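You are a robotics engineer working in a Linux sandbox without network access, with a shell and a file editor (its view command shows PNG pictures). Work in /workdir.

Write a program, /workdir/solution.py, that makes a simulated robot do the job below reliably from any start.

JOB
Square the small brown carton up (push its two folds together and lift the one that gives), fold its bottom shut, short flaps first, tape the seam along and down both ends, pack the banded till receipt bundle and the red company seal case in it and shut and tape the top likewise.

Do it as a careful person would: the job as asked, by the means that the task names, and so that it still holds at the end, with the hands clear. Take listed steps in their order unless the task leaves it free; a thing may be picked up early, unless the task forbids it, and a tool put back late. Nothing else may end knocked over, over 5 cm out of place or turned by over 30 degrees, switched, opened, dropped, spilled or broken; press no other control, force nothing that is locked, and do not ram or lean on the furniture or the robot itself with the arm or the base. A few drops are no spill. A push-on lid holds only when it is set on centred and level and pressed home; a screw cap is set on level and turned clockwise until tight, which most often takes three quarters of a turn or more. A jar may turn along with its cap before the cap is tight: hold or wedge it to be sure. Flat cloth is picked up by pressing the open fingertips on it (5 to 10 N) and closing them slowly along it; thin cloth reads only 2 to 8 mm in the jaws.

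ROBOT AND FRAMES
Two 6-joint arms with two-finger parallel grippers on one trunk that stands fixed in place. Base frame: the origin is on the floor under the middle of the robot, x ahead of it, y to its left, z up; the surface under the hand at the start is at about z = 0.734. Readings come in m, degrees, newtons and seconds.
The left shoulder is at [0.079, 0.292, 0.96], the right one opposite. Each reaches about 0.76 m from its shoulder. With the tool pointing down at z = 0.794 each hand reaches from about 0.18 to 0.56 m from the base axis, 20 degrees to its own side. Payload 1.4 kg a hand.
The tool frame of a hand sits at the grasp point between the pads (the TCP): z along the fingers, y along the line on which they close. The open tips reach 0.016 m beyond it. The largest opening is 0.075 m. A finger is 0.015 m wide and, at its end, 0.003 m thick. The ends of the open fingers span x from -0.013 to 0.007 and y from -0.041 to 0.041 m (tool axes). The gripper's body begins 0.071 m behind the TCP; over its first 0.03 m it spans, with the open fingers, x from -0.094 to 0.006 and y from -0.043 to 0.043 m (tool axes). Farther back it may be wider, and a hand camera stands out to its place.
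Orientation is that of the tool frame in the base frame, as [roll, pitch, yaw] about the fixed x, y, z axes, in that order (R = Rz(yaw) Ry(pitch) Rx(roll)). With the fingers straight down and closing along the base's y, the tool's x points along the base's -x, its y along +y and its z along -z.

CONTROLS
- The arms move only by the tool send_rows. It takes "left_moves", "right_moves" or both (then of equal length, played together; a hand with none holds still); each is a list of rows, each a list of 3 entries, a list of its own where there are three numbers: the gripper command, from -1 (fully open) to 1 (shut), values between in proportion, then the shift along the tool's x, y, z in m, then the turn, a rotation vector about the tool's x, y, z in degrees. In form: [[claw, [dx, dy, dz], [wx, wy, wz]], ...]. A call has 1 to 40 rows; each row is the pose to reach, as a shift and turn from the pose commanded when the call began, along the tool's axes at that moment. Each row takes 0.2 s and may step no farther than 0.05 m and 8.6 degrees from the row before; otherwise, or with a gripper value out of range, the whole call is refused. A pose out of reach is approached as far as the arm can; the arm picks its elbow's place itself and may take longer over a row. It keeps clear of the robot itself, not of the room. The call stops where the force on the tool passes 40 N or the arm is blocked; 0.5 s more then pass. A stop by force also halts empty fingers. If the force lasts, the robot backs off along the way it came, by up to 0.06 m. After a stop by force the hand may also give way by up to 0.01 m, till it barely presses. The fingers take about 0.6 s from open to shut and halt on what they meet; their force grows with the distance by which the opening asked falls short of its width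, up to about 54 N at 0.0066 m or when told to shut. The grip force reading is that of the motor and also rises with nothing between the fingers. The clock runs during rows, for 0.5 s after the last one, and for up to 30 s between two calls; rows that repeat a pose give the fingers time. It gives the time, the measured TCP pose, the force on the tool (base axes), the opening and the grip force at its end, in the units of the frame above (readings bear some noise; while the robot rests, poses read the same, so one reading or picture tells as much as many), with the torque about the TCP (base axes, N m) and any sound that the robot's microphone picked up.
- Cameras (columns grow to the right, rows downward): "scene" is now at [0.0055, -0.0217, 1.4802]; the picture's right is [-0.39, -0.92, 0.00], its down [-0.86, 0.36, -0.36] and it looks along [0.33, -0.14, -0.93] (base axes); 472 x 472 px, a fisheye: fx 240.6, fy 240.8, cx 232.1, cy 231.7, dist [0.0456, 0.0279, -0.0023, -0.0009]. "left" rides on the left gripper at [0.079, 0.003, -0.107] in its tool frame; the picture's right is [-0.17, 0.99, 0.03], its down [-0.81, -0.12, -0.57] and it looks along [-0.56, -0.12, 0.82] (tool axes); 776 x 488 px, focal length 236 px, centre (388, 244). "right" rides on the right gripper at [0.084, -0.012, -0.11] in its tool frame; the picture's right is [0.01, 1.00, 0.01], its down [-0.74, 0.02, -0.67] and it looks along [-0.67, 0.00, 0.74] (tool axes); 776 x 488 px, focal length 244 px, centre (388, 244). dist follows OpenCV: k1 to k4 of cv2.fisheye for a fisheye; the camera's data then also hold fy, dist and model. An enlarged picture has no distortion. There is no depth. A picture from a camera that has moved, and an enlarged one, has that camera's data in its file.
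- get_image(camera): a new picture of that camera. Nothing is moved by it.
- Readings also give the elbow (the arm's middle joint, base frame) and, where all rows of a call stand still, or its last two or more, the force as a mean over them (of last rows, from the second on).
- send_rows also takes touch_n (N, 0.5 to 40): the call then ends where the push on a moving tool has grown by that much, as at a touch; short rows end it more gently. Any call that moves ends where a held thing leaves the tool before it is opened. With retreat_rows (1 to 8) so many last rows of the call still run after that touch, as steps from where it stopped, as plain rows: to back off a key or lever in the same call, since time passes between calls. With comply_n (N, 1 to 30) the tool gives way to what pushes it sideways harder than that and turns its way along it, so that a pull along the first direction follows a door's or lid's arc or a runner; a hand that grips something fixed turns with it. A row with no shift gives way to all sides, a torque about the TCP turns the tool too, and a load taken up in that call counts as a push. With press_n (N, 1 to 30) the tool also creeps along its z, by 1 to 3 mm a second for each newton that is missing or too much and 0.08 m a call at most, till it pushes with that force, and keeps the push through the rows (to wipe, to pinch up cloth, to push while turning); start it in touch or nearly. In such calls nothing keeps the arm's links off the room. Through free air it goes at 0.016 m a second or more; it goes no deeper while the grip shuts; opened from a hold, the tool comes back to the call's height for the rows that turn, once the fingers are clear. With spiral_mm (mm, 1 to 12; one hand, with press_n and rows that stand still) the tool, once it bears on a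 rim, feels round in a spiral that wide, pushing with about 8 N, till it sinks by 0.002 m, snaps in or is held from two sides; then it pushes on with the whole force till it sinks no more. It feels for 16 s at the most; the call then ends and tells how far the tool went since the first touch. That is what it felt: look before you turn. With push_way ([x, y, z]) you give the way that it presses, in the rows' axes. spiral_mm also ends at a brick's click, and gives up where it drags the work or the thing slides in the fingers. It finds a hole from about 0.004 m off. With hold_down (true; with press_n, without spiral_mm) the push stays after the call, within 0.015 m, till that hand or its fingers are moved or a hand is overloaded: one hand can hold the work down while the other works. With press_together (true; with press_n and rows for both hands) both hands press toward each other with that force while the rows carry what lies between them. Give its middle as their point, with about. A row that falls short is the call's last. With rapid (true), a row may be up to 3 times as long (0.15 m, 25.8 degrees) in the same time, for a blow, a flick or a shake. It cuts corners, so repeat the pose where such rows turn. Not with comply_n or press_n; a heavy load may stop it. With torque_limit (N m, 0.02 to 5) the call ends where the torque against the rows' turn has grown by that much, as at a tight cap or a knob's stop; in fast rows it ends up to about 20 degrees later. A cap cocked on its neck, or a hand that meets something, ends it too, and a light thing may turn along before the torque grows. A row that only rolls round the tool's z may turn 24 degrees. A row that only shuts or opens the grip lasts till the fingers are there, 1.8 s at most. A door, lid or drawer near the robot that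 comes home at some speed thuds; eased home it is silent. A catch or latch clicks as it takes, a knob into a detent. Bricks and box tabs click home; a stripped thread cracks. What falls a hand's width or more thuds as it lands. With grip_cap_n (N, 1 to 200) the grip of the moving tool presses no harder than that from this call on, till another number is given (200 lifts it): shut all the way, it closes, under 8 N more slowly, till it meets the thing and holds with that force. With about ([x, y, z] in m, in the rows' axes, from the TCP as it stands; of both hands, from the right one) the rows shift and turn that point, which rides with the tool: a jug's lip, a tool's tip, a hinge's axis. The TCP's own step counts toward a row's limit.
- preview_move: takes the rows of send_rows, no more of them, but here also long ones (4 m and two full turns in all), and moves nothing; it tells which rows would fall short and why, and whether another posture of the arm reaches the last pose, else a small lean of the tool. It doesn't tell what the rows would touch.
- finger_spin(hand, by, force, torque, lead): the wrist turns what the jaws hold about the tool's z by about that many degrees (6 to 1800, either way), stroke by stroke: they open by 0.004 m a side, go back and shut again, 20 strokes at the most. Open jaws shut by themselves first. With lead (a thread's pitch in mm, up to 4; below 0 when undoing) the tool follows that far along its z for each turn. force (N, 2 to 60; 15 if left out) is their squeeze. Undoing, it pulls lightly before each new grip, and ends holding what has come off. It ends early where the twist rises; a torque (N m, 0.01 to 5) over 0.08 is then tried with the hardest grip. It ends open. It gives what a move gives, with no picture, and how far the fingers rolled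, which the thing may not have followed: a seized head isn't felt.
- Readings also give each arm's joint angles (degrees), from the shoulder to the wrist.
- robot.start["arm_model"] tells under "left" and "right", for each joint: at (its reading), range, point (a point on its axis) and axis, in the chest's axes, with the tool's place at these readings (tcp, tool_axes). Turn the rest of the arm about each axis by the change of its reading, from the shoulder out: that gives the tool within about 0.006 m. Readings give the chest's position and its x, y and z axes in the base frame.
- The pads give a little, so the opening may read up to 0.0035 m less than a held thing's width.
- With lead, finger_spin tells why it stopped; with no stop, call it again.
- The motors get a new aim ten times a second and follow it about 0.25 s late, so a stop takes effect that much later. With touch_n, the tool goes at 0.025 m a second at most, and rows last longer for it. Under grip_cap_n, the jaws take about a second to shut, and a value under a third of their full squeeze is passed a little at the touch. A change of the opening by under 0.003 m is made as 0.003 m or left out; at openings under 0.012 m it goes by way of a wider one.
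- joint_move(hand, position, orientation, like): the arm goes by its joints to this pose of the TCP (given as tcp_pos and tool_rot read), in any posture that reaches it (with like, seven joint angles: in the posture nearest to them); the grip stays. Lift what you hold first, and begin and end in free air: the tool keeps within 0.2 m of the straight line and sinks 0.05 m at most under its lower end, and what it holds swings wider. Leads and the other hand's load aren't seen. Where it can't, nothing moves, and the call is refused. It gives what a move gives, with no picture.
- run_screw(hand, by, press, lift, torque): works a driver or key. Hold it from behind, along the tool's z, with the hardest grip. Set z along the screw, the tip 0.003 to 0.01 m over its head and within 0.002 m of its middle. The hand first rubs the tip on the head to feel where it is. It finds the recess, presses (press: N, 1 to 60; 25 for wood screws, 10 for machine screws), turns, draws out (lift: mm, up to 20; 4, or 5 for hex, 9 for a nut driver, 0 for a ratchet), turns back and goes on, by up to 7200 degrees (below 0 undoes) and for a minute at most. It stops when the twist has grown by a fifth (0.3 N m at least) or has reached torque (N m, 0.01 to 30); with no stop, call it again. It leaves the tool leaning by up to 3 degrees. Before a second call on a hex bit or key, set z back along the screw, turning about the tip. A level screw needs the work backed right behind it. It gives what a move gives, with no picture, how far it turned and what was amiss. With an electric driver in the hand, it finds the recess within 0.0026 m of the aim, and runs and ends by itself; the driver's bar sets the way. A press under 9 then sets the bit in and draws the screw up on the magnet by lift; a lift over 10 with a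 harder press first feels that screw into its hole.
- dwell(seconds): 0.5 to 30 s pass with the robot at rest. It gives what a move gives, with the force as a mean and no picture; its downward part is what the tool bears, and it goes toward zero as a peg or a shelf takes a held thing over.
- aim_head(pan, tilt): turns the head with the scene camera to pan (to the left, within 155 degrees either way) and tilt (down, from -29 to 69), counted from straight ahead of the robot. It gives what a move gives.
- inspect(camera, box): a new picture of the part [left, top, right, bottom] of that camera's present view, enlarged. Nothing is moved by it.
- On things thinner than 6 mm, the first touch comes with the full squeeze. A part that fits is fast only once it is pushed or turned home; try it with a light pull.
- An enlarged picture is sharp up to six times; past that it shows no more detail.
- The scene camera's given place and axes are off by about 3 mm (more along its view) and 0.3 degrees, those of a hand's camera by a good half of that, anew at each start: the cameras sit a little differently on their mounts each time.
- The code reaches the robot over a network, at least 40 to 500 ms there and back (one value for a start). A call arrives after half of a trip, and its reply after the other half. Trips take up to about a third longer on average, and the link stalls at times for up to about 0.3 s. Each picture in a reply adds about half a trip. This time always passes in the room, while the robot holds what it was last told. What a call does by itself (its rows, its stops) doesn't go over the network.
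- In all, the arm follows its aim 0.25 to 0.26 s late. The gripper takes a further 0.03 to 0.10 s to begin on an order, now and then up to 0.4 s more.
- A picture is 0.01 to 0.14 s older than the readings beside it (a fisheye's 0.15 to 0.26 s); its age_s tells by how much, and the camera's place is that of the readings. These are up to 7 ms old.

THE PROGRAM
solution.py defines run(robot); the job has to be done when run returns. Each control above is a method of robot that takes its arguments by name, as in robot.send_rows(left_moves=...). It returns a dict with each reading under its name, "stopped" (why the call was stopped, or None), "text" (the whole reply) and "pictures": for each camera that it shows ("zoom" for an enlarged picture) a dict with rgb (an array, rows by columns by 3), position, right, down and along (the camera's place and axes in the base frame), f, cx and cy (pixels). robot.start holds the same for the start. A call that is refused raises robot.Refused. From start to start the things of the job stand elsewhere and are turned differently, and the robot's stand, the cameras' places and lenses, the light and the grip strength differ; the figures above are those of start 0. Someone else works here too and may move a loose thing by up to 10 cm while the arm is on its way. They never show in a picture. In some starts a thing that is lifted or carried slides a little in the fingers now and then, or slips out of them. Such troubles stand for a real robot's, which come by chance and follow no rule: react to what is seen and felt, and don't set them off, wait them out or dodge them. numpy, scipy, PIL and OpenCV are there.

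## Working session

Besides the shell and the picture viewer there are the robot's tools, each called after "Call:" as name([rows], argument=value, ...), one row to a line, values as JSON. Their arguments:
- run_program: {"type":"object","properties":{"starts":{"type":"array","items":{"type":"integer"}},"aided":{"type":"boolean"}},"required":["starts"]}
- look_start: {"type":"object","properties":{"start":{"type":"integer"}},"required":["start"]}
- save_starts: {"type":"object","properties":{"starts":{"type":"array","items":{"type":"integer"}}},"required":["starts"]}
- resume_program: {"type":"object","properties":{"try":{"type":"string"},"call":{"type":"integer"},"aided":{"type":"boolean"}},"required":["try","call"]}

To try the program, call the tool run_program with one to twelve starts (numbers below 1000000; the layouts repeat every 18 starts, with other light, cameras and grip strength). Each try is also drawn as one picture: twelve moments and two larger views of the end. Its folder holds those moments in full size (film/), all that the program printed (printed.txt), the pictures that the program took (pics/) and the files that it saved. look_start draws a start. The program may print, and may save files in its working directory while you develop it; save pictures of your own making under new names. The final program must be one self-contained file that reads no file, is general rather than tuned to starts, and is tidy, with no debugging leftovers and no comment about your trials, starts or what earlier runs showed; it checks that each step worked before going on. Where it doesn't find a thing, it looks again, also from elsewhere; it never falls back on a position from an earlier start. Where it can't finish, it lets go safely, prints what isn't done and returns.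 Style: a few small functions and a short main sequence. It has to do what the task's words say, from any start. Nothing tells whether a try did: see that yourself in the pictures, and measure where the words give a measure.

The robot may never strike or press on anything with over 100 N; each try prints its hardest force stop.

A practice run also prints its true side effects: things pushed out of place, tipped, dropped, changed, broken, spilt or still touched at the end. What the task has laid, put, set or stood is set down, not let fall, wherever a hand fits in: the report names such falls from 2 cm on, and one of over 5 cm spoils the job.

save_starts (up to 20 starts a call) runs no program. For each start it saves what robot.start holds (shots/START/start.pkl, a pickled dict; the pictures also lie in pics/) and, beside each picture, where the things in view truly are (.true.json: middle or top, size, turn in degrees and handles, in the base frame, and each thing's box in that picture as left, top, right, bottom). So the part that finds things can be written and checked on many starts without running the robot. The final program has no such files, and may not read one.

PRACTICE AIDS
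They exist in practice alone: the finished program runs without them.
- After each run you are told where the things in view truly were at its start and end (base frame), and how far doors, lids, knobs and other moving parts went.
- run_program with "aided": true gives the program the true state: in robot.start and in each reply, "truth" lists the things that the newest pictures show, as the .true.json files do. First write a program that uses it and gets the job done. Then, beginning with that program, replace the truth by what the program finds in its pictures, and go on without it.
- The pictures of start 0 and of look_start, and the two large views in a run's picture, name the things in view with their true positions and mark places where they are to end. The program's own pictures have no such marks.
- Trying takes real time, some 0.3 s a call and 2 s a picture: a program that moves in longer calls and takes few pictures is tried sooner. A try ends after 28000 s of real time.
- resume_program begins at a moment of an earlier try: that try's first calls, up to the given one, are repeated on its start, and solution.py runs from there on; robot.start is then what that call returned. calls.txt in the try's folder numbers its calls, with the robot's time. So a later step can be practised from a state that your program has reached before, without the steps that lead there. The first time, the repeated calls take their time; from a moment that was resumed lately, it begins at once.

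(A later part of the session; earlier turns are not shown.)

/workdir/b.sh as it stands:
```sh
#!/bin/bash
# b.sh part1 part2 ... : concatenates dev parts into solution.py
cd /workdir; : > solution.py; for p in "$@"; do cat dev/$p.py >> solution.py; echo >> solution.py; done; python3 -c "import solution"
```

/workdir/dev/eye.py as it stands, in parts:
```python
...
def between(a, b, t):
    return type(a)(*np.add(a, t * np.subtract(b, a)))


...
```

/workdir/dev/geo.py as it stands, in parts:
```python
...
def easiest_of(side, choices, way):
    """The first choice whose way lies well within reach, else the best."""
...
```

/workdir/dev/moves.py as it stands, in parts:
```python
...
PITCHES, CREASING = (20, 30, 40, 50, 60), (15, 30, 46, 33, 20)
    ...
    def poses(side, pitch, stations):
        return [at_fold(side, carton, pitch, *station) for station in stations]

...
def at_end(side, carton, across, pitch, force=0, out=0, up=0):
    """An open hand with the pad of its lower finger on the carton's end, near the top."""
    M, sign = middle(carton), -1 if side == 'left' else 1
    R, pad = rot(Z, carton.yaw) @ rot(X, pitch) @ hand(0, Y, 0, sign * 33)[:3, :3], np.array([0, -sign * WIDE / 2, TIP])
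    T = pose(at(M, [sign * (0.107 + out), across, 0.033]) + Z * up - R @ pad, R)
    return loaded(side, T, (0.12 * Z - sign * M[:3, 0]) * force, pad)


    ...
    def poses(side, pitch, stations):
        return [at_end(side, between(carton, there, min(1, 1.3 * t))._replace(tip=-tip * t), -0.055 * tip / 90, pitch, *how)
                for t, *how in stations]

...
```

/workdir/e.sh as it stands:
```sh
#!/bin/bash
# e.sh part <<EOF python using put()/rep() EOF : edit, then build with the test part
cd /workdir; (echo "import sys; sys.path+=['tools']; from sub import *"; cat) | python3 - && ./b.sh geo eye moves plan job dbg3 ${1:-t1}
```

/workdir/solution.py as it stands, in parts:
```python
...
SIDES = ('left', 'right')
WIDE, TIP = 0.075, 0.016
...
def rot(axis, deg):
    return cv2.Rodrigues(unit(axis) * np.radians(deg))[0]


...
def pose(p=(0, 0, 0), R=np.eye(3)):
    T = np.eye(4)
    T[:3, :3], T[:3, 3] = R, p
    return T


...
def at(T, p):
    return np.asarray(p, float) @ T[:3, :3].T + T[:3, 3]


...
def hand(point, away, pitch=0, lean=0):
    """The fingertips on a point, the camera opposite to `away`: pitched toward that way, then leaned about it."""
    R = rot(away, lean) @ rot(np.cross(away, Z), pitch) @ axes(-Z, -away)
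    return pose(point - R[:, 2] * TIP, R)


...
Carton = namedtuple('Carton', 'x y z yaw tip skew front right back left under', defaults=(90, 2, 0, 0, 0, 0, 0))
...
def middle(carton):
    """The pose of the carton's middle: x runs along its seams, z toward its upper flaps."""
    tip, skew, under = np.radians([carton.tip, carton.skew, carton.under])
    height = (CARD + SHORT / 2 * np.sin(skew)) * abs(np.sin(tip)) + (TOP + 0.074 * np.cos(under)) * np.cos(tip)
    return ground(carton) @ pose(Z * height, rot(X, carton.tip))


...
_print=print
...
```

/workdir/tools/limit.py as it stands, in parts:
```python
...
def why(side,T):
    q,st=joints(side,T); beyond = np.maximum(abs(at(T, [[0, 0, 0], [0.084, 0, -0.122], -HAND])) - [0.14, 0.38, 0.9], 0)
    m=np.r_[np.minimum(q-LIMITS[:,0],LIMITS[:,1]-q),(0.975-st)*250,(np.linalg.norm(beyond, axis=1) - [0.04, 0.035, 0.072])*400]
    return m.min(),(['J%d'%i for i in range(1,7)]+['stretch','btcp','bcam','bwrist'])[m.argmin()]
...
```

```bash
cd /workdir && cat dev/eye.py dev/dbg3.py dev/all.py dev/t1.py dev/t2.py; cat /tmp/s3.py; cat tools/limit.py tools/planmap.py tools/sub.py
```

```text
# ---------------------------------------------------------------- shapes

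LONG, SHORT, CARD, FLAP, TOP = 0.21, 0.15, 0.0037, 0.0765, 0.053
FRONT, RIGHT, BACK, LEFT = range(4)
HINGES, INWARD = (0.0505, 0.0468, 0.0505, 0.0468), (-1, -1, 1, 1)
TABLE = 0.734
ROLLER = np.array([0.1415, -0.051, 0.029])

# The middle of a thing, the height that it rests on and its turn. A carton stands at tip 0 and lies at tip 90;
# skew is the angle between its walls; the rest are the angles of its upper (or near) flaps and of the others.
Carton = namedtuple('Carton', 'x y z yaw tip skew front right back left under', defaults=(90, 2, 0, 0, 0, 0, 0))
Gun = namedtuple('Gun', 'x y z yaw')
Tray = namedtuple('Tray', 'x y z yaw length width height', defaults=(0, 0.26, 0.23, 0.013))
Bundle = namedtuple('Bundle', Tray._fields, defaults=(0, 0.124, 0.054, 0.042))
Case = namedtuple('Case', Tray._fields, defaults=(0, 0.095, 0.034, 0.028))


def name_of(thing):
    return type(thing).__name__.lower()


def ground(thing):
    return pose(thing[:3], rot(Z, thing.yaw))


def is_at(thing, place, distance, turn):
    return np.all(np.less(gap(ground(thing), ground(place)), (distance, turn)))


def between(a, b, t):
    return type(a)(*np.add(a, t * np.subtract(b, a)))


def placed(thing, place, **changes):
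    return thing._make(place[:4] + thing[4:])._replace(**changes)


def block(corner, *edges):
    return corner + np.array(list(product((0, 1), repeat=3))) @ np.array(edges)


def ring(radius, height):
    """Points round the axis of the gun's roll."""
    return np.array([[0.036 + radius * np.cos(a), 0.008 + radius * np.sin(a), height] for a in np.radians(range(0, 360, 15))])


def middle(carton):
    """The pose of the carton's middle: x runs along its seams, z toward its upper flaps."""
    tip, skew, under = np.radians([carton.tip, carton.skew, carton.under])
    height = (CARD + SHORT / 2 * np.sin(skew)) * abs(np.sin(tip)) + (TOP + 0.074 * np.cos(under)) * np.cos(tip)
    return ground(carton) @ pose(Z * height, rot(X, carton.tip))


def hinge(carton, flap):
    """The pose of the middle of a flap's crease, with x along it."""
    R, sign = rot(Z, carton.skew), INWARD[flap]
    wall = pose(-X * sign * LONG / 2, R) if flap % 2 else pose(R[:, 0] * sign * SHORT / 2)
    return middle(carton) @ wall @ pose([0, sign * CARD / 2, HINGES[flap]])


def carton_shape(carton):
    pieces = []
    for flap, (width, half, angle) in enumerate(zip((LONG, SHORT) * 2, HINGES, carton[6:10])):
        T, panel = hinge(carton, flap), block([-0.5, -CARD / 2, 0], X, Y * CARD, Z)
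        pieces.append(at(T, panel * [width + 0.003, 1, -2 * half]))
        for drop, turn in ((0, angle), (2 * half, 180 - carton.under)):
            pieces.append(at(T @ pose(-Z * drop, rot(X, INWARD[flap] * turn)), panel * [width - 0.004, 1, FLAP]))
    return pieces


def shape(thing):
    """The corners of the convex pieces that make up a thing."""
    if isinstance(thing, Carton):
        return carton_shape(thing)
    if not isinstance(thing, Gun):
        return [at(ground(thing), block([-0.5, -0.5, 0], X, Y, Z) * thing[4:])]
    roll = [*ring(0.054, 0.005), *ring(0.054, 0.053)]
    handle = block([-0.1535, -0.029, 0.016], X * 0.12, Y * 0.022, Z * 0.026)
    return [at(ground(thing), roll), at(ground(thing), handle)]


# ---------------------------------------------------------------- pictures

CELL = 0.004
GRID = np.stack(np.meshgrid(np.arange(0.0, 0.95, CELL), np.arange(-0.95, 0.65, CELL), indexing='ij'), -1)


def camera_pose(picture):
    return pose(picture['position'], np.column_stack([picture[k] for k in ('right', 'down', 'along')]))


def project(picture, points):
    x, y, z = np.moveaxis(at(inv(picture['pose']), points), -1, 0)
    scale = 1 / np.maximum(z, 0.01)
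    if picture.get('model') == 'fisheye':
        angle = np.arctan2(np.hypot(x, y), z)
        scale = angle * np.polyval([*picture['dist'][::-1], 1], angle ** 2) / (np.hypot(x, y) + 1e-9)
    return np.stack([picture['cx'] - 0.5 + picture['f'] * scale * x,
                     picture['cy'] - 0.5 + picture.get('fy', picture['f']) * scale * y], -1)


def sample(image, pixels):
    return cv2.remap(image, pixels.astype(np.float32), None, cv2.INTER_LINEAR)


def white_of(picture):
    pixels = picture['rgb'].reshape(-1, 3)
    least = pixels.min(1)
    return np.median(pixels[least >= np.percentile(least, 95)], 0)


def tints(picture):
    """Per pixel: how much redder than green, how much greener than blue, how bright."""
    rgb = cv2.GaussianBlur((picture['rgb'] / picture['white']).astype(np.float32), (0, 0), 0.7)
    r, g, b = np.moveaxis(np.log(rgb + 0.04), -1, 0)
    return r - g, g - b, rgb.mean(-1)


def all_of(*tests):
    return np.float32(np.clip(0.5 + np.min(tests, 0) / 0.16, 0, 1))


def brown(picture):
    red, yellow, _ = tints(picture)
    return all_of(red + 0.05, yellow - 0.15, yellow - red + 0.1)


def green(picture):
    red, yellow, _ = tints(picture)
    return all_of(-red - 0.08, yellow + 0.05)


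def fiery(picture):
    red, yellow, _ = tints(picture)
    return all_of(np.maximum(red - 0.33, (yellow - 0.75) / 3))


def pale(picture):
    red, yellow, light = tints(picture)
    return all_of(0.35 - red, 0.3 - yellow, light - 0.25, np.maximum(red + 0.1, light - 0.7))


def deep_red(picture):
    return all_of((tints(picture)[0] - picture['red'] - 0.27) / 2)


def colour_of(thing):
    return {Carton: brown, Gun: fiery, Tray: fiery, Bundle: pale, Case: deep_red}[type(thing)]


def silhouette(size, pixel_sets):
    mask = np.zeros(size[:2], np.uint8)
    for pixels in pixel_sets:
        cv2.fillConvexPoly(mask, cv2.convexHull(np.round(pixels).astype(np.int32)), 1)
    return mask


def opened(mask, size):
    return cv2.morphologyEx(np.uint8(mask), cv2.MORPH_OPEN, np.ones((size, size))) > 0


def covered_by(picture, pieces):
    return silhouette(picture['rgb'].shape, [project(picture, piece) for piece in pieces]) > 0


def from_above(picture, image, level):
    return sample(image, project(picture, np.dstack([GRID, np.full(GRID.shape[:2], level)])))


def cells(points):
    return (points[..., :2] - GRID[0, 0])[..., ::-1] / CELL


def shadows(picture, thing):
    """The cells of the table that the corners of a thing hide from the camera."""
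    eye = picture['pose'][:3, 3]
    return [cells(eye + (p - eye) * (thing.z - eye[2]) / (p[:, 2:] - eye[2])) for p in shape(thing)]


def search(picture, guess, turns, radius):
    """The thing, turned and moved by about the radius at most, to where on the table it covers its colour best."""
    seen, height, found = from_above(picture, colour_of(guess)(picture), guess.z), picture['pose'][2, 3], []
    seen *= cv2.dilate(table_top(picture, guess.z)[0], np.ones((41, 41)))
    seen *= np.clip(2 - np.linalg.norm(GRID - guess[:2], axis=-1) / radius, 0, 1)
    for turn in turns:
        thing = guess._replace(yaw=guess.yaw + turn)
        pieces = shadows(picture, thing)
        corner = np.vstack(pieces).min(0) - 5
        mask = silhouette((np.vstack(pieces).max(0) - corner + 6).astype(int)[::-1], [p - corner for p in pieces])
        pattern = (2.0 * mask - cv2.dilate(mask, np.ones((9, 9)))).astype(np.float32)
        _, score, _, spot = cv2.minMaxLoc(cv2.matchTemplate(seen, pattern, cv2.TM_CCORR))
        dy, dx = (spot - corner) * CELL * (height - np.vstack(shape(thing))[:, 2].mean()) / (height - thing.z)
        found.append((score / mask.sum(), thing._replace(x=thing.x + dx, y=thing.y + dy)))
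    return max(found)[1]


def table_top(picture, level):
    """The cells of the whole table top, and those where it is bare."""
    bare, red = opened(from_above(picture, green(picture), level) > 0.5, 3), from_above(picture, tints(picture)[0], level)
    parts = cv2.connectedComponents(np.uint8(opened(bare & (red * bare.sum() < red[bare].sum() / 2), 9)))[1]
    sizes = np.bincount(parts[parts > 0], minlength=1)
    large = np.argwhere(sizes[parts] > sizes.max() / 5)
    if not len(large):
        raise Trouble('the table is not in view')
    return silhouette(bare.shape, [large[:, ::-1]]), bare


def outline(picture, pieces):
    """Points on the rim of the shape as it is seen: weights of its corners, and outward normals."""
    pixels = [project(picture, piece) for piece in pieces]
    mask, corners, first = silhouette(picture['rgb'].shape, pixels), np.vstack(pixels), 0
    pick, weights, normals = np.eye(len(corners)), [], []
    for piece in pixels:
        hull = first + cv2.convexHull(piece.astype(np.float32), returnPoints=False)[:, 0]
        first += len(piece)
        for a, b in zip(hull, np.roll(hull, -1)):
            edge = corners[b] - corners[a]
            count = min(int(np.hypot(*edge) / 6 + 0.3), 100)
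            weights += [pick[a] + (pick[b] - pick[a]) * (k + 0.5) / count for k in range(count)]
            normals += [unit(edge[::-1] * [1, -1] + 1e-9)] * count
    weights, normals = np.array(weights), np.array(normals)
    outer = sample(1 - mask, (weights @ corners + 2 * normals)[None])[0] > 0
    return weights[outer], normals[outer]


def edges(picture, seen, pieces, reach):
    """Where the colour ends, near each point of the shape's rim that shows such an end."""
    weights, normals = outline(picture, pieces)
    points, steps = project(picture, weights @ np.vstack(pieces)), np.arange(-reach - 4, reach + 5)
    profile = sample(seen, points[:, None] + normals[:, None] * steps[:, None])
    last = np.clip(np.cumsum(profile - 0.5, 1).argmax(1), 3, len(steps) - 5)
    near = np.take_along_axis(profile, last[:, None] + np.arange(-3, 5), 1)
    clear = near[:, :3].mean(1) - near[:, -3:].mean(1) > 0.4
    offsets = steps[last] - 1.5 + near[:, 2:6].sum(1)
    return weights[clear], normals[clear], (points + normals * offsets[:, None])[clear], len(points)


def refine(scene, colour, guess, spread, reaches, more=lambda views: []):
    """Fits numbers, within about their spread of the guess, till the rim of the pieces lies on that of the colour
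    in all views; scene(numbers) gives the views and the pieces. Also gives the share of the rim that then does."""
    def errors(x):
        views, pieces = scene(x)
        return np.concatenate([*(((project(view, weights @ np.vstack(pieces)) - targets) * normals).sum(1)
                                 for view, (weights, normals, targets, _) in zip(views, found)), more(views)])

    x, seen = np.array(guess, float), [colour(view) for view in scene(guess)[0]]
    free = np.flatnonzero(spread)
    steps = np.diag(spread)[free]
    for reach in reaches:
        views, pieces = scene(x)
        found = [edges(view, s, pieces, reach) for view, s in zip(views, seen)]
        miss, change = errors(x), np.zeros(len(free))
        slope = np.array([errors(x + step / 100) - miss for step in steps]) * 100
        for _ in range(10):
            trust = slope * 0.1 / (1 + ((miss + change @ slope) * 5 / reach) ** 2)
            change = -np.linalg.solve(trust @ slope.T + np.eye(len(free)), trust @ miss + (x - guess)[free] / steps.sum(1))
        x += change @ steps
    return x, (abs(errors(x)[:sum(len(f[0]) for f in found)]) < 3).sum() / max(1, sum(f[3] for f in found))


def leeway(thing):
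    """How far each number of a thing may be off."""
    spread = [0.03, 0.03, 0, 12]
    if isinstance(thing, Carton):
        return spread + [0, 15 * (thing.skew > 5 and not thing.under)] + ([0, 0] if thing.tip else [8, 1]) * 2 + [0]
    return (spread + [0.006, 0.003, 0.002])[:len(thing)]


def fit(picture, guess):
    """How well the guess is borne out, the share of the thing's rim that is seen, and the thing as it lies."""
    def scene(x):
        return [picture], shape(guess._make(x))

    x, share = refine(scene, colour_of(guess), np.array(guess), leeway(guess), (60, 45, 30, 20, 12, 8, 6))
    return share - np.linalg.norm((x - guess)[:4] / [1, 1, 1, 300]), share, guess._make(x)


def like_spots(pictures):
    """Spots that two pictures show alike: the numbers of the two pictures, and the ray to the spot in each."""
    marks = [cv2.SIFT_create(1500).detectAndCompute(p['rgb'], None) for p in pictures]
    rays = [[unit([k.pt[0] + 0.25 - p['cx'], k.pt[1] + 0.25 - p['cy'], p['f']]) for k in keys]
            for p, (keys, _) in zip(pictures, marks)]
    spots = [((i, j), (rays[i][best.queryIdx], rays[j][best.trainIdx]))
             for i, j in combinations(range(len(pictures)), 2)
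             for best, second in cv2.BFMatcher().knnMatch(marks[i][1], marks[j][1], k=2)
             if best.distance < 0.7 * second.distance]
    pairs, rays = map(np.array, zip(*spots))
    off_the_hand = np.linalg.norm(rays[:, 0] - rays[:, 1], axis=1) > 0.02
    return pairs[off_the_hand], rays[off_the_hand]


def ray_misses(views, pairs, rays):
    """By how much the two rays to each spot miss each other, in thirds of a pixel."""
    poses = np.array([view['pose'] for view in views])[pairs]
    rays = np.einsum('nkij,nkj->nki', poses[..., :3, :3], rays)
    normals = np.cross(poses[:, :1, :3, 3] - poses[:, 1:, :3, 3], rays)
    return 720 * (normals[:, 0] * rays[:, 1]).sum(1) / (np.linalg.norm(normals, axis=(1, 2)) + 1e-9)


class Eye:
    """The three cameras, with their poses corrected."""

    def __init__(self, rig):
        self.rig, self.robot = rig, rig.robot
        self.robot.aim_head(pan=-15, tilt=60)
        rig.last = self.robot.dwell(seconds=1)
        self.wide = {name: self.robot.get_image(camera=name)['pictures'][name] for name in ('scene', *SIDES)}
        self.mount = {s: inv(rig.reading(s)) @ camera_pose(self.wide[s]) for s in SIDES}
        self.white = {name: white_of(picture) for name, picture in self.wide.items()}
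        self.error, self.red = {name: np.zeros(6) for name in self.wide}, 0

    def corrected(self, picture):
        name = picture['name']
        T = self.rig.where(name, picture['angles']) @ self.mount[name] if name in SIDES else camera_pose(picture)
        error = nudge(self.error[name])
        T = T @ error if name in SIDES else pose(T[:3, 3]) @ error @ pose(R=T[:3, :3])
        return dict(picture, pose=T, white=self.white[name], red=self.red)

    def picture(self, name='scene'):
        self.rig.last = self.robot.dwell(seconds=0.5)
        picture = self.robot.get_image(camera=name)['pictures'][name]
        return self.corrected(dict(picture, name=name, angles=name in SIDES and self.rig.angles(name)))

    def zoom(self, *things):
        wide = self.wide['scene']
        pixels = project(dict(wide, pose=camera_pose(wide)), np.vstack(sum(map(shape, things), [])))
        half = max(np.ptp(pixels, axis=0).max() * 0.56 + 8, 45)
        centre = np.clip((pixels.min(0) + pixels.max(0)) / 2, half, len(wide['rgb']) - 1 - half)
        reply = self.robot.inspect(camera='scene', box=[int(v) for v in (*(centre - half), *(centre + half))])
        return self.corrected(dict(reply['pictures']['zoom'], name='scene'))

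    def outlooks(self, side, thing):
        """Postures from which a hand's camera sees a flat thing."""
< truncated lines 335-346 >
...om a hand's camera, in postures as unlike as may be."""
        choices, chosen, pictures = list(self.outlooks(side, thing)), [PARKED[side]], []
        while len(chosen) <= min(count, len(choices)):
            chosen.append(max(choices, key=lambda q: np.linalg.norm(q - np.array(chosen), axis=1).min()))
        for q in sorted(chosen[1:], key=lambda q: q[5]):
            with suppress(Trouble):
                self.rig.swing(**{side: tool(side, q)})
            pictures.append(self.picture(side))
        self.rig.park(side)
        return pictures

    def overviews(self):
        """Pictures of the table: from the head, then from either hand."""
        yield self.picture()
        for side, pan in zip(SIDES, (-25, 25)):
            self.rig.swing(**{side: tool(side, [pan, 5, 85, 75, 0, 0])})
            picture = self.picture(side)
            self.rig.park(side)
            yield picture

    def find(self, guesses, turns):
        """The likeliest of the guesses, fitted to the thing as it is now. Where none fits, the table is searched."""
        searches = ([search(picture, guess, turns, 0.25) for guess in guesses] for picture in self.overviews())
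        for found in chain([guesses], searches):
            picture = self.zoom(*found)
            _, share, thing = max(fit(picture, guess) for guess in found)
            note('find', picture, found, thing, share)
            if share > 0.6:
                return thing
        raise Trouble(f'the {name_of(thing)} is not to be seen as it should be')

    def still_there(self, thing):
        _, share, seen = fit(self.zoom(thing), thing)
        note('still', share, seen, thing)
        return share > 0.25 and is_at(seen, thing, 0.005, 3)

    def true_grip(self, grip):
        """The right hand's pose on the gun, which may have sagged or slid in the fingers, as the roll's red hub shows it."""
        def held(x):
            return pose([*x[:2], 0]) @ grip @ pose(R=rot(Y, x[2]))

        def scene(x):
            return [dict(picture, pose=held(x) @ self.mount['right'])], [ring(0.037, 0.055)]

        def hub(view):
            red = tints(view)[0]
            return all_of((red - 0.7 * np.median(red[covered_by(view, [ring(0.03, 0.055)])])) / 3)

        picture = self.picture('right')
        x, share = refine(scene, hub, np.zeros(3), [0.01, 0.003, 8], (40, 25, 12, 6))
        note('grip', x, share, picture)
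        return held(x * [1, 0, 1]) if share > 0.4 else grip

    def balance(self, pictures, carton):
        """Sets each camera's white by the colour of the card."""
        for name in self.white:
            card = [p['rgb'][covered_by(p, shape(carton))] for p in pictures if p['name'] == name]
            self.white[name] = np.median(np.vstack(card), 0) / [0.88, 0.76, 0.53]

    def calibrate(self, pictures, carton):
        """Finds the errors of the arms and cameras, and the table's height, from pictures of the flat carton."""
        def scene(x):
            self.rig.error.update(left=x[4:13], right=x[13:22])
            self.error.update(left=x[22:28], right=x[28:34], scene=x[34:40])
            return [self.corrected(p) for p in pictures], shape(Carton(*x[:4]))

        self.balance(pictures, carton)
        spots, arm = like_spots(pictures), [3] * 6 + [0.008, 0.005, 0.004]
        spread = np.r_[0.02, 0.02, 0.012, 5, arm, arm, np.repeat([1.2, 0.12, 1.2, 0.12, 2.5, 0.25], 3)]
        x, share = refine(scene, brown, np.r_[carton[:4], np.zeros(36)], spread, (70, 50, 30, 14, 8, 5),
                          lambda views: ray_misses(views, *spots))
        scene(x)
        return Carton(*x[:4]), share
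import re,pickle,time,os,glob,traceback
np.set_printoptions(precision=3, suppress=True, linewidth=200)
TRUTH={}; LOG=[]; CALLS=[0]; JOB=[]; OUT=[]
_print=print
def log(*a): OUT.append(' '.join(map(str,a))); open('log.txt','w').write('\n'.join(OUT)+'\n')
def print(*a): _print('#%d'%CALLS[0],*a); log('#%d'%CALLS[0],*a)
class Spy:
    def __init__(s,r): s.r=r; s.start=r.start; s.Refused=r.Refused; s.note(r.start)
    def note(s,r):
        if r.get('truth'):
            s.fresh={t['name'].replace('small brown carton','c').strip():t for t in r['truth']}; TRUTH.update(s.fresh)
        h=''.join(re.findall('heard:(.*)',r.get('text','')))
        if h: (print if re.sub('rip|snap|[, ]','',h) else log)('   heard',h)
        return r
    def __getattr__(s,n):
        if n=='fresh': return {}
        def f(**k):
            r=getattr(s.r,n)(**k); CALLS[0]+=1; return s.note(r)
        return f
def errs(g,sides=SIDES):
    return ' '.join('%s e%s F%s'%(s[0],np.round((g.where(s)[:3,3]-g.goal[s][:3,3])*1000).astype(int),np.round(g.last[s+'_force']).astype(int)) for s in sides)
def short(t): return '('+' '.join('%.3f'%v if i<3 or (len(t)==7 and i>3) else '%.0f'%v for i,v in enumerate(t))+')'
def brief():
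    o=[]; T=JOB[0].robot.fresh
    for n,t in sorted(T.items()):
        if 'wall' in n and n!=max(k for k in T if 'wall' in k): continue
        if 'now' in t and 'flap' in n and (abs(t['now'])<3 or 'bottom' in n and JOB[0].carton and JOB[0].carton.under and abs(t['now']-90)<2): continue
        if 'now' in t: o.append('%s=%.0f' % (''.join(w[0] for w in n.split()[1:]).upper(), t['now']))
    for a,b in (('c','c back wall'),('c left wall','c right wall')):
        if a in T and b in T: o.append('%s y%s t%s'%((np.add(T[a]['centre'],T[b]['centre'])/2),T[a].get('yaw'),T[a].get('tilt'))); break
    return ' '.join(o)
NAMES={'Gun':'red tape gun','Bundle':'banded till receipt bundle','Case':'red company seal case'}
def note(kind,*a):
    if not JOB: return
    if kind=='place': log(' place %.0f'%a[0][0],short(a[0][1][:4]))
    if kind=='tips' and isinstance(a[0],Job): log('   tips',*[(at(inv(middle(a[2]))@a[0].where(s),Z*TIP)*1000).round() for s in SIDES],'aim',(at(inv(middle(a[2]))@a[1][0],Z*TIP)*1000).round(),'lead',*a[3][:,3:].round())
    if kind=='square' and isinstance(a[0],Job): log('   square',a[2],*[(tips(inv(ground(a[1]))@a[0].where(s))*1000).round() for s in SIDES],'span %.0f lag %.0f'%(span(*map(a[0].where,SIDES))*1000,span(a[0].where('right'),a[0].goal['right'])*1000))
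    if kind=='short': print('  !!',[l[:200] for l in a[0].split('\n') if 'short by' in l or 'stop' in l],[f.name+':%d'%f.lineno for f in traceback.extract_stack()[-6:-3]])
    if kind=='weight': log('   weight %.1f'%a[0].gun_weight,errs(a[0],['right']))
    if kind=='hand': log(' #%d hand %.2f'%(CALLS[0],a[0]),short(a[1]),(at(inv(ground(a[2])),a[1][:3])*1000).round(),errs(JOB[0],['left']),brief())
    if kind=='grip':
        g=JOB[0].robot.fresh.get('red tape gun'); G=JOB[0].where('right')@inv(WORK_GRIP); d=g and at(inv(G),[g['centre'],g['handles'][0]])
        log('   grip %.1f %.1f %.1f'%tuple(a[0]*[1e3,1e3,1]),'%.2f'%a[1],g and 'true %s droop %.1f'%((d[0]*1000).round(),np.degrees((d[1]-d[0])[2]/.094)))
    if kind=='item':
        F=JOB[0].robot.fresh; c=F.get('c inside') or F.get('c'); M=c and inv(pose(c.get('centre') or c.get('top'),rot(Z,c['yaw'])))
        if c: log('  item',*[(n[:6],(at(M,t['centre'])*1000).round(),(t['yaw']-c['yaw'])%180,t.get('tilt')) for n,t in F.items() if n in (NAMES['Bundle'],NAMES['Case'])])
    if kind=='lane': log('  lane',np.round(a[1],2))
    if kind=='still': log(' #%d still %.2f %.0f mm %.0f'%(CALLS[0],a[0],*np.multiply(gap(ground(a[1]),ground(a[2])),[1000,1])))
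    if kind=='survey':
        log(' survey %.2f'%a[3],short(a[0].carton[:4]),a[0].error); pickle.dump(dict(pics=a[2],truth=dict(TRUTH),wide=a[0].eye.wide,mount=a[0].eye.mount,place0=a[0].carton[:4]),open('D.pkl','wb'))
    if kind=='plan': pickle.dump(dict(p=a[0],carton=tuple(a[1]),gun=tuple(a[2]),truth=dict(TRUTH)),open('P.pkl','wb'))
    if kind=='find':
        p,gs,t,sh=a; T=JOB[0].robot.fresh.get(NAMES.get(type(t).__name__))
        log(' #%d see %.2f'%(CALLS[0],sh),short(t),'|',brief() if isinstance(t,Carton) else T and (T['centre'],T.get('yaw'),T.get('tilt')) or '')
        if sh<.7: LOG.append(dict(n=CALLS[0],p=p,guesses=[(type(g).__name__,tuple(g)) for g in gs],thing=(type(t).__name__,tuple(t)),share=sh,truth=dict(JOB[0].robot.fresh))); pickle.dump(LOG,open('L.pkl','wb'))
ALL=[s for v in STEPS.values() for s in v]
def save(job,k):
    S={k:(type(v).__name__,tuple(v)) for k,v in vars(job).items() if isinstance(v,tuple) and hasattr(v,'_fields')}
    pickle.dump(dict(k=k,S=S,w=job.gun_weight,error=job.error,eye={k:getattr(job.eye,k) for k in ('wide','mount','white','error','red')}),open('S%d.pkl'%CALLS[0],'wb')); log('=== #%d t=%.0f'%(CALLS[0],job.last['clock']),k,ALL[k].__name__ if k<len(ALL) else 'END')
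def begin(robot,f=None):
    robot=Spy(robot)
    if f is None: job=Job(robot); job.k=0
    else:
        job=Job.__new__(Job); Rig.__init__(job,robot); D=pickle.load(open('/workdir/runs/'+f,'rb')); job.error=D['error']; job.eye=Eye.__new__(Eye); vars(job.eye).update({'red':0,**D['eye']},rig=job,robot=robot); job.k=D.get('k'); job.gun_grip=WORK_GRIP; job.gun_weight=D.get('w',GUN_WEIGHT)
        for k,(t,v) in D['S'].items(): setattr(job,k,globals()[t](*v))
        for s in SIDES: job.goal[s]=job.where(s)
        CALLS[0]+=int(f.split('/S')[1][:-4])
    JOB.append(job); return job
def play(job,n=99):
    try:
        for k in range(job.k,min(job.k+n,len(ALL))): ALL[k](job); save(job,k+1)
        print('OK')
    except Trouble as t: print('TROUBLE in',k,ALL[k].__name__,t)
def watch(job,label='',sides=SIDES):
    job.eye.zoom(job.carton._replace(tip=0,skew=90,under=0),job.carton); log('  #%d'%CALLS[0],label,errs(job,sides),'op',*['%.1f'%(job.opening(s)*1000) for s in sides],brief())
def watching(job,every=None,fast=.2):
    mv=job.move
    def move(left=None,right=None,**k):
        W=[None if w is None else np.reshape(w,(-1,4,4)) for w in (left,right)]; n=max(len(w) for w in W if w is not None); slow=k.get('speed',.15)<fast; e=every if every and slow else n
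        for i in range(0,n,e):
            try: mv(*[None if w is None else w[i:i+e] for w in W],**k)
            finally:
                if slow: watch(job,sides=[s for s,w in zip(SIDES,W) if w is not None])
    job.move=move
LAGS=[]; _send=Rig.send
def _logged_send(s,aims):
    before={k:joints(k,s.reading(k))[0] for k in aims[0]}; _send(s,aims)
    for k in aims[0]: LAGS.append((CALLS[0],k,before[k],joints(k,s.sent[k])[0],joints(k,s.reading(k))[0],s.lead[k].copy(),[f.name for f in traceback.extract_stack()[-5:-1]],s.last[k+'_force'],s.opening(k),s.goal[k],s.where(k)))
    pickle.dump(LAGS,open('J.pkl','wb'))
Rig.send=_logged_send
def run(robot): play(begin(robot))
def run(robot): play(begin(robot,'076_start8/S244.pkl'))
def run(robot):
    job=begin(robot,'087_start3/S121.pkl'); CALLS[0]=135; job.jaws['right']=0
    c=job.carton=Carton(.444,-.123,.721,-45,0,85,0,-18,-7,20); there=placed(c,job.standing)
    watch(job)
    for a in (-18,15,30,38,46):
        with suppress(Trouble): job.move(right=on_flap(there,RIGHT,a,50,-.02,.055),speed=.08,spin=20)
        watch(job,a,['right'])
import sys; sys.path[:0]=['/workdir','/workdir/tools']
from limit import *
from solution import _print
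for p in (Carton(.435,-.13,.734,-47,0,90),Carton(.425,-.17,.734,-50,0,90)):
  _print(limits(work_standing,p)); ly=Carton(.43,-.2,.734,-100)
  for d in ((0,0,0),(.03,-.025,5),(.09,0,0),(0,-.09,10),(-.07,0,-10),(0,.09,10),(.06,-.06,-15)):
    c=p._replace(x=p.x+d[0],y=p.y+d[1],yaw=p.yaw+d[2])
    _print(d,' | '.join(limits(*a).split(';')[0].rsplit(' ',1)[0] for a in ((carry,c,ly,90),(carry,c,p,0),(carry,c._replace(under=90),p,0),(draw,c._replace(back=46),p,BACK,[46]),(draw,c._replace(back=-8),p,BACK,[-8]),(draw,c._replace(back=46,under=90),p,BACK,[46]),(draw,c,p,LEFT,CREASING),(draw,c,p,RIGHT,CREASING))))
import sys; sys.path[:0]=['/workdir','/workdir/tools']
from solution import *
from solution import _print
def why(side,T):
    q,st=joints(side,T); beyond = np.maximum(abs(at(T, [[0, 0, 0], [0.084, 0, -0.122], -HAND])) - [0.14, 0.38, 0.9], 0)
    m=np.r_[np.minimum(q-LIMITS[:,0],LIMITS[:,1]-q),(0.975-st)*250,(np.linalg.norm(beyond, axis=1) - [0.04, 0.035, 0.072])*400]
    return m.min(),(['J%d'%i for i in range(1,7)]+['stretch','btcp','bcam','bwrist'])[m.argmin()]
class R(Rehearsal):
    def move(s,left=None,right=None,**k):
        f=[f for f in traceback.extract_stack() if f.name not in ('move','approach','roll','<lambda>')][-1]
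        for side,w in zip(SIDES,(left,right)):
            if w is not None:
                w=np.reshape(w,(-1,4,4)); s.goal[side]=w[-1]; m=min(why(side,T) for T in w); s.L.append((round(m[0]),m[1],side[0],f.name,f.lineno))
    swing=move
def limits(fn,*a):
    r=R(-99); r.L=[]; fn(r,*a); seen=set(); o=[]
    for l in sorted(r.L):
        if l[1:4] not in seen and l[0]<9: seen.add(l[1:4]); o.append('%d %s %s %s:%d'%l)
    return '; '.join(o[:5])
if __name__=='__main__':
    for x,y,yaw in ((.43,-.12,-46),(.45,-.12,-46),(.43,-.14,-49),(.41,-.12,-46),(.43,-.1,-43)):
        p=Carton(x,y,.734,yaw,0,90); _print(x,y,yaw,'plane %.0f'%(300 * at(inv(ground(p)), BASE['left'])[1]),limits(work_standing,p))
    p=Carton(.43,-.12,.734,-46,0,90)
    for x,y,yaw in ((.43,-.12,-100),(.45,-.22,-90),(.41,-.16,-100)): _print(x,y,yaw,limits(work_lying,Carton(x,y,.734,yaw),p))
import sys; sys.path[:0]=['/workdir','/workdir/tools']
import solution
from solution import *
from solution import _print
M={}
_bp=solution.best_place
def bp(wish,turns,room,top,taken,moves):
    M.setdefault('top',top); M.setdefault('taken',taken.copy()); r=_bp(wish,turns,room,top,taken,moves); M.setdefault('P',[]).append((r,room)); return r
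solution.best_place=bp
solution.note=lambda k,*a: _print('  %.0f'%a[0][0],short(a[0][1][:4]),end='') if k=='place' else None
ims=[]
for f in sys.argv[1:]:
    M.clear(); P=pickle.load(open(f,'rb')); t=time.time(); _print(f[5:-6],end=''); c=Carton(*P['carton']); plan(P['p'],c,Gun(*P['gun'])); _print('  %.0f s'%(time.time()-t))
    im=from_above(P['p'],P['p']['rgb'],c.z).copy()
    for m,col in [(M['top'],(255,255,255)),(M['taken'],(255,0,255))]+[(room_of(*a),col) for a,col in zip(M['P'],((255,255,0),(0,255,255),(0,0,255)))]:
        cv2.drawContours(im,cv2.findContours(np.uint8(m),cv2.RETR_LIST,cv2.CHAIN_APPROX_NONE)[0],-1,col,1)
    ims.append(cv2.resize(im[::-1,::-1],None,fx=1.3,fy=1.3))
ims+=[ims[0]*0]*(-len(ims)%3)
cv2.imwrite('/tmp/m.png',np.vstack([np.hstack(ims[i:i+3]) for i in range(0,len(ims),3)])[:,:,::-1])
import re
def put(f,text):
    """replaces top-level defs (by name) in dev/f.py with those in text"""
    p='/workdir/dev/%s.py'%f; s=open(p).read()
    for d in re.split(r'\n\n\n(?=def |class )',text.strip('\n')):
        name=re.match(r'(def|class) (\w+)',d).group(0); m=re.search(r'^'+name+r'\b.*?(?=\n\n\n|\n*\Z)',s,re.S|re.M)
        s=s[:m.start()]+d+s[m.end():] if m else s.rstrip('\n')+'\n\n\n'+d+'\n'
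    open(p,'w').write(s)
def rep(f,*pairs):
    p='/workdir/dev/%s.py'%f; s=open(p).read()
    for a,b in zip(pairs[::2],pairs[1::2]):
        assert a in s,a
        s=s.replace(a,b)
    open(p,'w').write(s)
```

```bash
cd /workdir && cat > /tmp/s4.py <<'E'
import sys; sys.path[:0]=['/workdir','/workdir/tools']
from limit import *
from solution import _print
def at_end2(side, carton, across, pitch, lean, yaw=0, out=0, up=0):
    M, sign = middle(carton), -1 if side == 'left' else 1
    R, pad = rot(Z, carton.yaw) @ rot(X, pitch) @ hand(0, Y, 0, sign * lean)[:3, :3], np.array([0, -sign * WIDE / 2, TIP])
    return pose(at(M, [sign * (0.107 + out), across, 0.033]) + Z * up - R @ pad, R)
p=Carton(.435,-.13,.734,-47,0,90,90,90,90,90,0)
for d in ((0,0,0),(.03,-.025,5),(0,-.09,10),(.09,0,0),(-.07,0,-10),(0,.09,10)):
    c=p._replace(x=p.x+d[0],y=p.y+d[1],yaw=p.yaw+d[2])
    _print(d)
    for side in SIDES:
      for lean in (33,25,18):
        _print('  ',side[0],lean,*['%d:%d%s'%(pitch,*min(why(side,at_end2(side,c,0,pitch,lean,0,*o)) for o in ((0,0),(.02,.05)))) for pitch in range(-20,81,10)])
E
python3 /tmp/s4.py
```

```text
(0, 0, 0)
   l 33 -20:27J6 -10:29J6 0:31J6 10:32J6 20:34J6 30:31bcam 40:22bcam 50:17bcam 60:15bcam 70:12bcam 80:6bwrist
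   l 25 -20:30J6 -10:30J6 0:31J6 10:31J6 20:31J6 30:31J6 40:27bcam 50:21bcam 60:19bcam 70:16bcam 80:7J5
   l 18 -20:27stretch -10:26stretch 0:26stretch 10:25stretch 20:24stretch 30:22stretch 40:21stretch 50:18J4 60:13J4 70:3J4 80:-20J4
   r 33 -20:-66stretch -10:-55stretch 0:-44stretch 10:-31stretch 20:-24J4 30:-15J4 40:3J4 50:14J4 60:22J5 70:14J5 80:6J5
   r 25 -20:-60stretch -10:-49stretch 0:-36stretch 10:-22J4 20:-17J4 30:6J4 40:20J4 50:34J4 60:27J5 70:19J5 80:12J5
   r 18 -20:-55stretch -10:-42stretch 0:-29stretch 10:-18J4 20:1stretch 30:17stretch 40:32J4 50:40J5 60:33J5 70:25J5 80:19J5
(0.03, -0.025, 5)
   l 33 -20:20J6 -10:23J6 0:25J6 10:27J6 20:28J6 30:30J6 40:32J6 50:29bcam 60:25J5 70:16J5 80:7J5
   l 25 -20:23J6 -10:24J6 0:25J6 10:23stretch 20:20stretch 30:17stretch 40:14stretch 50:11stretch 60:7stretch 70:2stretch 80:-22J4
   l 18 -20:16stretch -10:14stretch 0:11stretch 10:8stretch 20:5stretch 30:2stretch 40:-1stretch 50:-5J4 60:-15J4 70:-25J4 80:-44J4
   r 33 -20:-82stretch -10:-73stretch 0:-62stretch 10:-51stretch 20:-39stretch 30:-28stretch 40:-21J4 50:-20J4 60:-4J4 70:-1J4 80:-12J4
   r 25 -20:-75stretch -10:-65stretch 0:-53stretch 10:-40stretch 20:-27stretch 30:-16J4 40:-1stretch 50:11stretch 60:23stretch 70:16J5 80:7J5
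   r 18 -20:-68stretch -10:-57stretch 0:-44stretch 10:-31stretch 20:-17stretch 30:-3stretch 40:11stretch 50:26stretch 60:29J5 70:20J5 80:13J5
(0, -0.09, 10)
   l 33 -20:6J6 -10:9J6 0:11J6 10:13J6 20:14stretch 30:6stretch 40:-1stretch 50:-8stretch 60:-16stretch 70:-25stretch 80:-40stretch
   l 25 -20:9J6 -10:10J6 0:11J6 10:5stretch 20:-2stretch 30:-10stretch 40:-18stretch 50:-27stretch 60:-36stretch 70:-47stretch 80:-60stretch
   l 18 -20:11J6 -10:6stretch 0:0stretch 10:-8stretch 20:-16stretch 30:-24stretch 40:-33stretch 50:-41stretch 60:-51stretch 70:-61stretch 80:-72stretch
   r 33 -20:-69stretch -10:-61stretch 0:-53stretch 10:-44stretch 20:-36stretch 30:-32J4 40:-33J4 50:-35J4 60:-39J4 70:-47J4 80:-62J4
   r 25 -20:-60stretch -10:-51stretch 0:-42stretch 10:-33stretch 20:-26J4 30:-25J4 40:-18J4 50:-8J4 60:-5J4 70:-9J4 80:-26J4
   r 18 -20:-52stretch -10:-42stretch 0:-32stretch 10:-23J4 20:-20J4 30:-6J4 40:4J4 50:12J4 60:17J4 70:16J5 80:7J5
(0.09, 0, 0)
   l 33 -20:25stretch -10:26stretch 0:28stretch 10:30stretch 20:32stretch 30:35stretch 40:38stretch 50:42stretch 60:33J5 70:25J5 80:18J5
   l 25 -20:7stretch -10:9stretch 0:11stretch 10:13stretch 20:15stretch 30:17stretch 40:20stretch 50:23stretch 60:26stretch 70:20J5 80:11J5
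   l 18 -20:-7stretch -10:-5stretch 0:-3stretch 10:-1stretch 20:0stretch 30:2stretch 40:4stretch 50:6stretch 60:7stretch 70:8stretch 80:8J5
   r 33 -20:-108stretch -10:-97stretch 0:-85stretch 10:-72stretch 20:-58stretch 30:-44stretch 40:-30stretch 50:-17stretch 60:-4stretch 70:8stretch 80:7J5
   r 25 -20:-101stretch -10:-89stretch 0:-76stretch 10:-62stretch 20:-47stretch 30:-31stretch 40:-16stretch 50:0stretch 60:16stretch 70:20J5 80:13J5
   r 18 -20:-95stretch -10:-82stretch 0:-68stretch 10:-53stretch 20:-37stretch 30:-21stretch 40:-4stretch 50:13stretch 60:30stretch 70:26J5 80:21J5
(-0.07, 0, -10)
   l 33 -20:34J6 -10:35J6 0:36J6 10:36bcam 20:26bcam 30:15bcam 40:4bcam 50:-6bcam 60:-10bcam 70:-9bcam 80:-11bcam
   l 25 -20:37J6 -10:37J6 0:37J6 10:36J6 20:29bcam 30:18bcam 40:7bcam 50:-3bcam 60:-7bcam 70:-7bcam 80:-8bcam
   l 18 -20:29J4 -10:30J4 0:31J4 10:32J4 20:31bcam 30:20bcam 40:9bcam 50:0bcam 60:-4bcam 70:-5bcam 80:-5bcam
   r 33 -20:-40J4 -10:-36J4 0:-20J4 10:-5J4 20:6J4 30:16J4 40:26J4 50:31J5 60:24J5 70:16J5 80:8J5
   r 25 -20:-38J4 -10:-33J4 0:-11J4 10:2J4 20:15J4 30:26J4 40:38J4 50:38J5 60:30J5 70:23J5 80:17J5
   r 18 -20:-35J4 -10:-23J4 0:-4J4 10:9J4 20:21J4 30:34J4 40:46J4 50:41J3 60:31J3 70:21J3 80:13J3
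(0, 0.09, 10)
   l 33 -20:25J6 -10:26J6 0:27J6 10:28J6 20:28J6 30:29J6 40:23bcam 50:18bcam 60:15bcam 70:12bcam 80:6J5
   l 25 -20:28J6 -10:28J6 0:27J6 10:26J6 20:25J6 30:24J6 40:22J6 50:19J6 60:14J6 70:4J6 80:-16J6
   l 18 -20:30J6 -10:29J6 0:27J6 10:25J6 20:23J6 30:20J6 40:16J6 50:11J6 60:4J6 70:-8J6 80:-30J6
   r 33 -20:-86stretch -10:-75stretch 0:-62stretch 10:-49stretch 20:-35stretch 30:-21stretch 40:-11J4 50:7stretch 60:21stretch 70:15J5 80:7J5
   r 25 -20:-80stretch -10:-68stretch 0:-54stretch 10:-40stretch 20:-25stretch 30:-9J4 40:7stretch 50:23stretch 60:28J5 70:21J5 80:15J5
   r 18 -20:-74stretch -10:-62stretch 0:-47stretch 10:-32stretch 20:-16stretch 30:0stretch 40:18stretch 50:36stretch 60:35J5 70:28J5 80:23J5
```

```bash
cd /workdir && ./e.sh all <<'E'
rep('moves','def at_end(side, carton, across, pitch, force=0','def at_end(side, carton, across, lean, pitch, force=0',
'hand(0, Y, 0, sign * 33)','hand(0, Y, 0, sign * lean)',
'''    def poses(side, pitch, stations):
        return [at_end(side, between(carton, there, min(1, 1.3 * t))._replace(tip=-tip * t), -0.055 * tip / 90, pitch, *how)
                for t, *how in stations]

    def hands(*stations):
        return [poses(side, pitches[side], stations) for side in SIDES]
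''','''    def poses(side, tilt, stations):
        return [at_end(side, between(carton, there, min(1, 1.3 * t))._replace(tip=-tip * t), -0.055 * tip / 90, *tilt, *how)
                for t, *how in stations]

    def hands(*stations):
        return [poses(side, tilts[side], stations) for side in SIDES]
''',
'''    pitches = {side: easiest_of(side, PITCHES, lambda p: poses(side, p, [first, [0.6], [1], last])) for side in SIDES}''',
'''    tilts = {s: easiest_of(s, product((33, 26, 20), PITCHES), lambda t: poses(s, t, [first, [0.6], [1], last])) for s in SIDES}''')
E
python3 /tmp/s3.py; python3 tools/planmap.py runs/08[47]*/P.pkl
```

```text
3 J4 r fold:844; 4 bcam r tape:939; 7 stretch r fold:840; 8 J4 l fold:840
(0, 0, 0)  |  |  |  |  |  |  | 
(0.03, -0.025, 5)  |  |  |  |  |  |  | 
(0.09, 0, 0)  |  |  |  |  |  |  | 
(0, -0.09, 10) 0 J4 r |  |  |  |  |  |  | 
(-0.07, 0, -10)  |  | -1 bcam l |  |  |  |  | 
(0, 0.09, 10)  |  |  |  |  |  |  | 
(0.06, -0.06, -15)  |  |  |  | 2 stretch l |  |  | 
1 J4 l fold:840; 3 bcam r tape:939; 5 stretch l fold:844; 7 J4 r fold:844
(0, 0, 0)  |  |  |  |  |  |  | 
(0.03, -0.025, 5)  |  |  |  |  |  |  | 
(0.09, 0, 0)  |  |  |  |  |  |  | 
(0, -0.09, 10) -10 stretch l | 3 stretch l |  |  |  |  |  | 
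(-0.07, 0, -10)  |  | -3 bcam l |  |  |  |  | 
(0, 0.09, 10)  |  |  |  |  |  |  | 
(0.06, -0.06, -15)  |  |  |  | -8 stretch l |  |  | 
084_start1  1 (0.435 -0.130 0.727 -47)  0 (0.435 -0.300 0.727 -90)  -0 (0.430 -0.690 0.727 10)  41 s
084_start12  3 (0.425 -0.130 0.735 -47)  5 (0.415 -0.130 0.735 -100)  5 (0.430 -0.590 0.735 40)  29 s
084_start2  0 (0.415 -0.150 0.730 -50)  -1 (0.395 -0.210 0.730 -100)  4 (0.460 -0.610 0.730 30)  48 s
084_start3  1 (0.445 -0.130 0.722 -47)  6 (0.445 -0.130 0.722 -100)  5 (0.420 -0.600 0.722 40)  35 s
084_start4  4 (0.415 -0.150 0.742 -50)  4 (0.415 -0.230 0.742 -90)  3 (0.430 -0.650 0.742 20)  13 s
087_start11  2 (0.435 -0.130 0.735 -47)  6 (0.435 -0.130 0.735 -100)  5 (0.470 -0.570 0.735 40)  32 s
087_start17  -0 (0.415 -0.180 0.733 -53)  3 (0.395 -0.270 0.733 -100)  2 (0.420 -0.670 0.733 10)  54 s
087_start2  0 (0.415 -0.140 0.730 -50)  -1 (0.395 -0.210 0.730 -100)  4 (0.460 -0.610 0.730 30)  44 s
087_start3  1 (0.445 -0.130 0.721 -47)  6 (0.445 -0.130 0.721 -100)  5 (0.420 -0.600 0.721 40)  36 s
087_start5  3 (0.425 -0.130 0.735 -47)  5 (0.425 -0.180 0.735 -100)  4 (0.440 -0.610 0.735 30)  31 s
087_start6  0 (0.425 -0.160 0.731 -47)  2 (0.395 -0.260 0.731 -100)  2 (0.420 -0.670 0.731 20)  45 s
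```

```bash
cd /workdir && ./b.sh geo eye moves plan job dbg3 all && grep -n "product((33" solution.py
```

```text
866:    tilts = {s: easiest_of(s, product((33, 26, 20), PITCHES), lambda t: poses(s, t, [first, [0.6], [1], last])) for s in SIDES}
```

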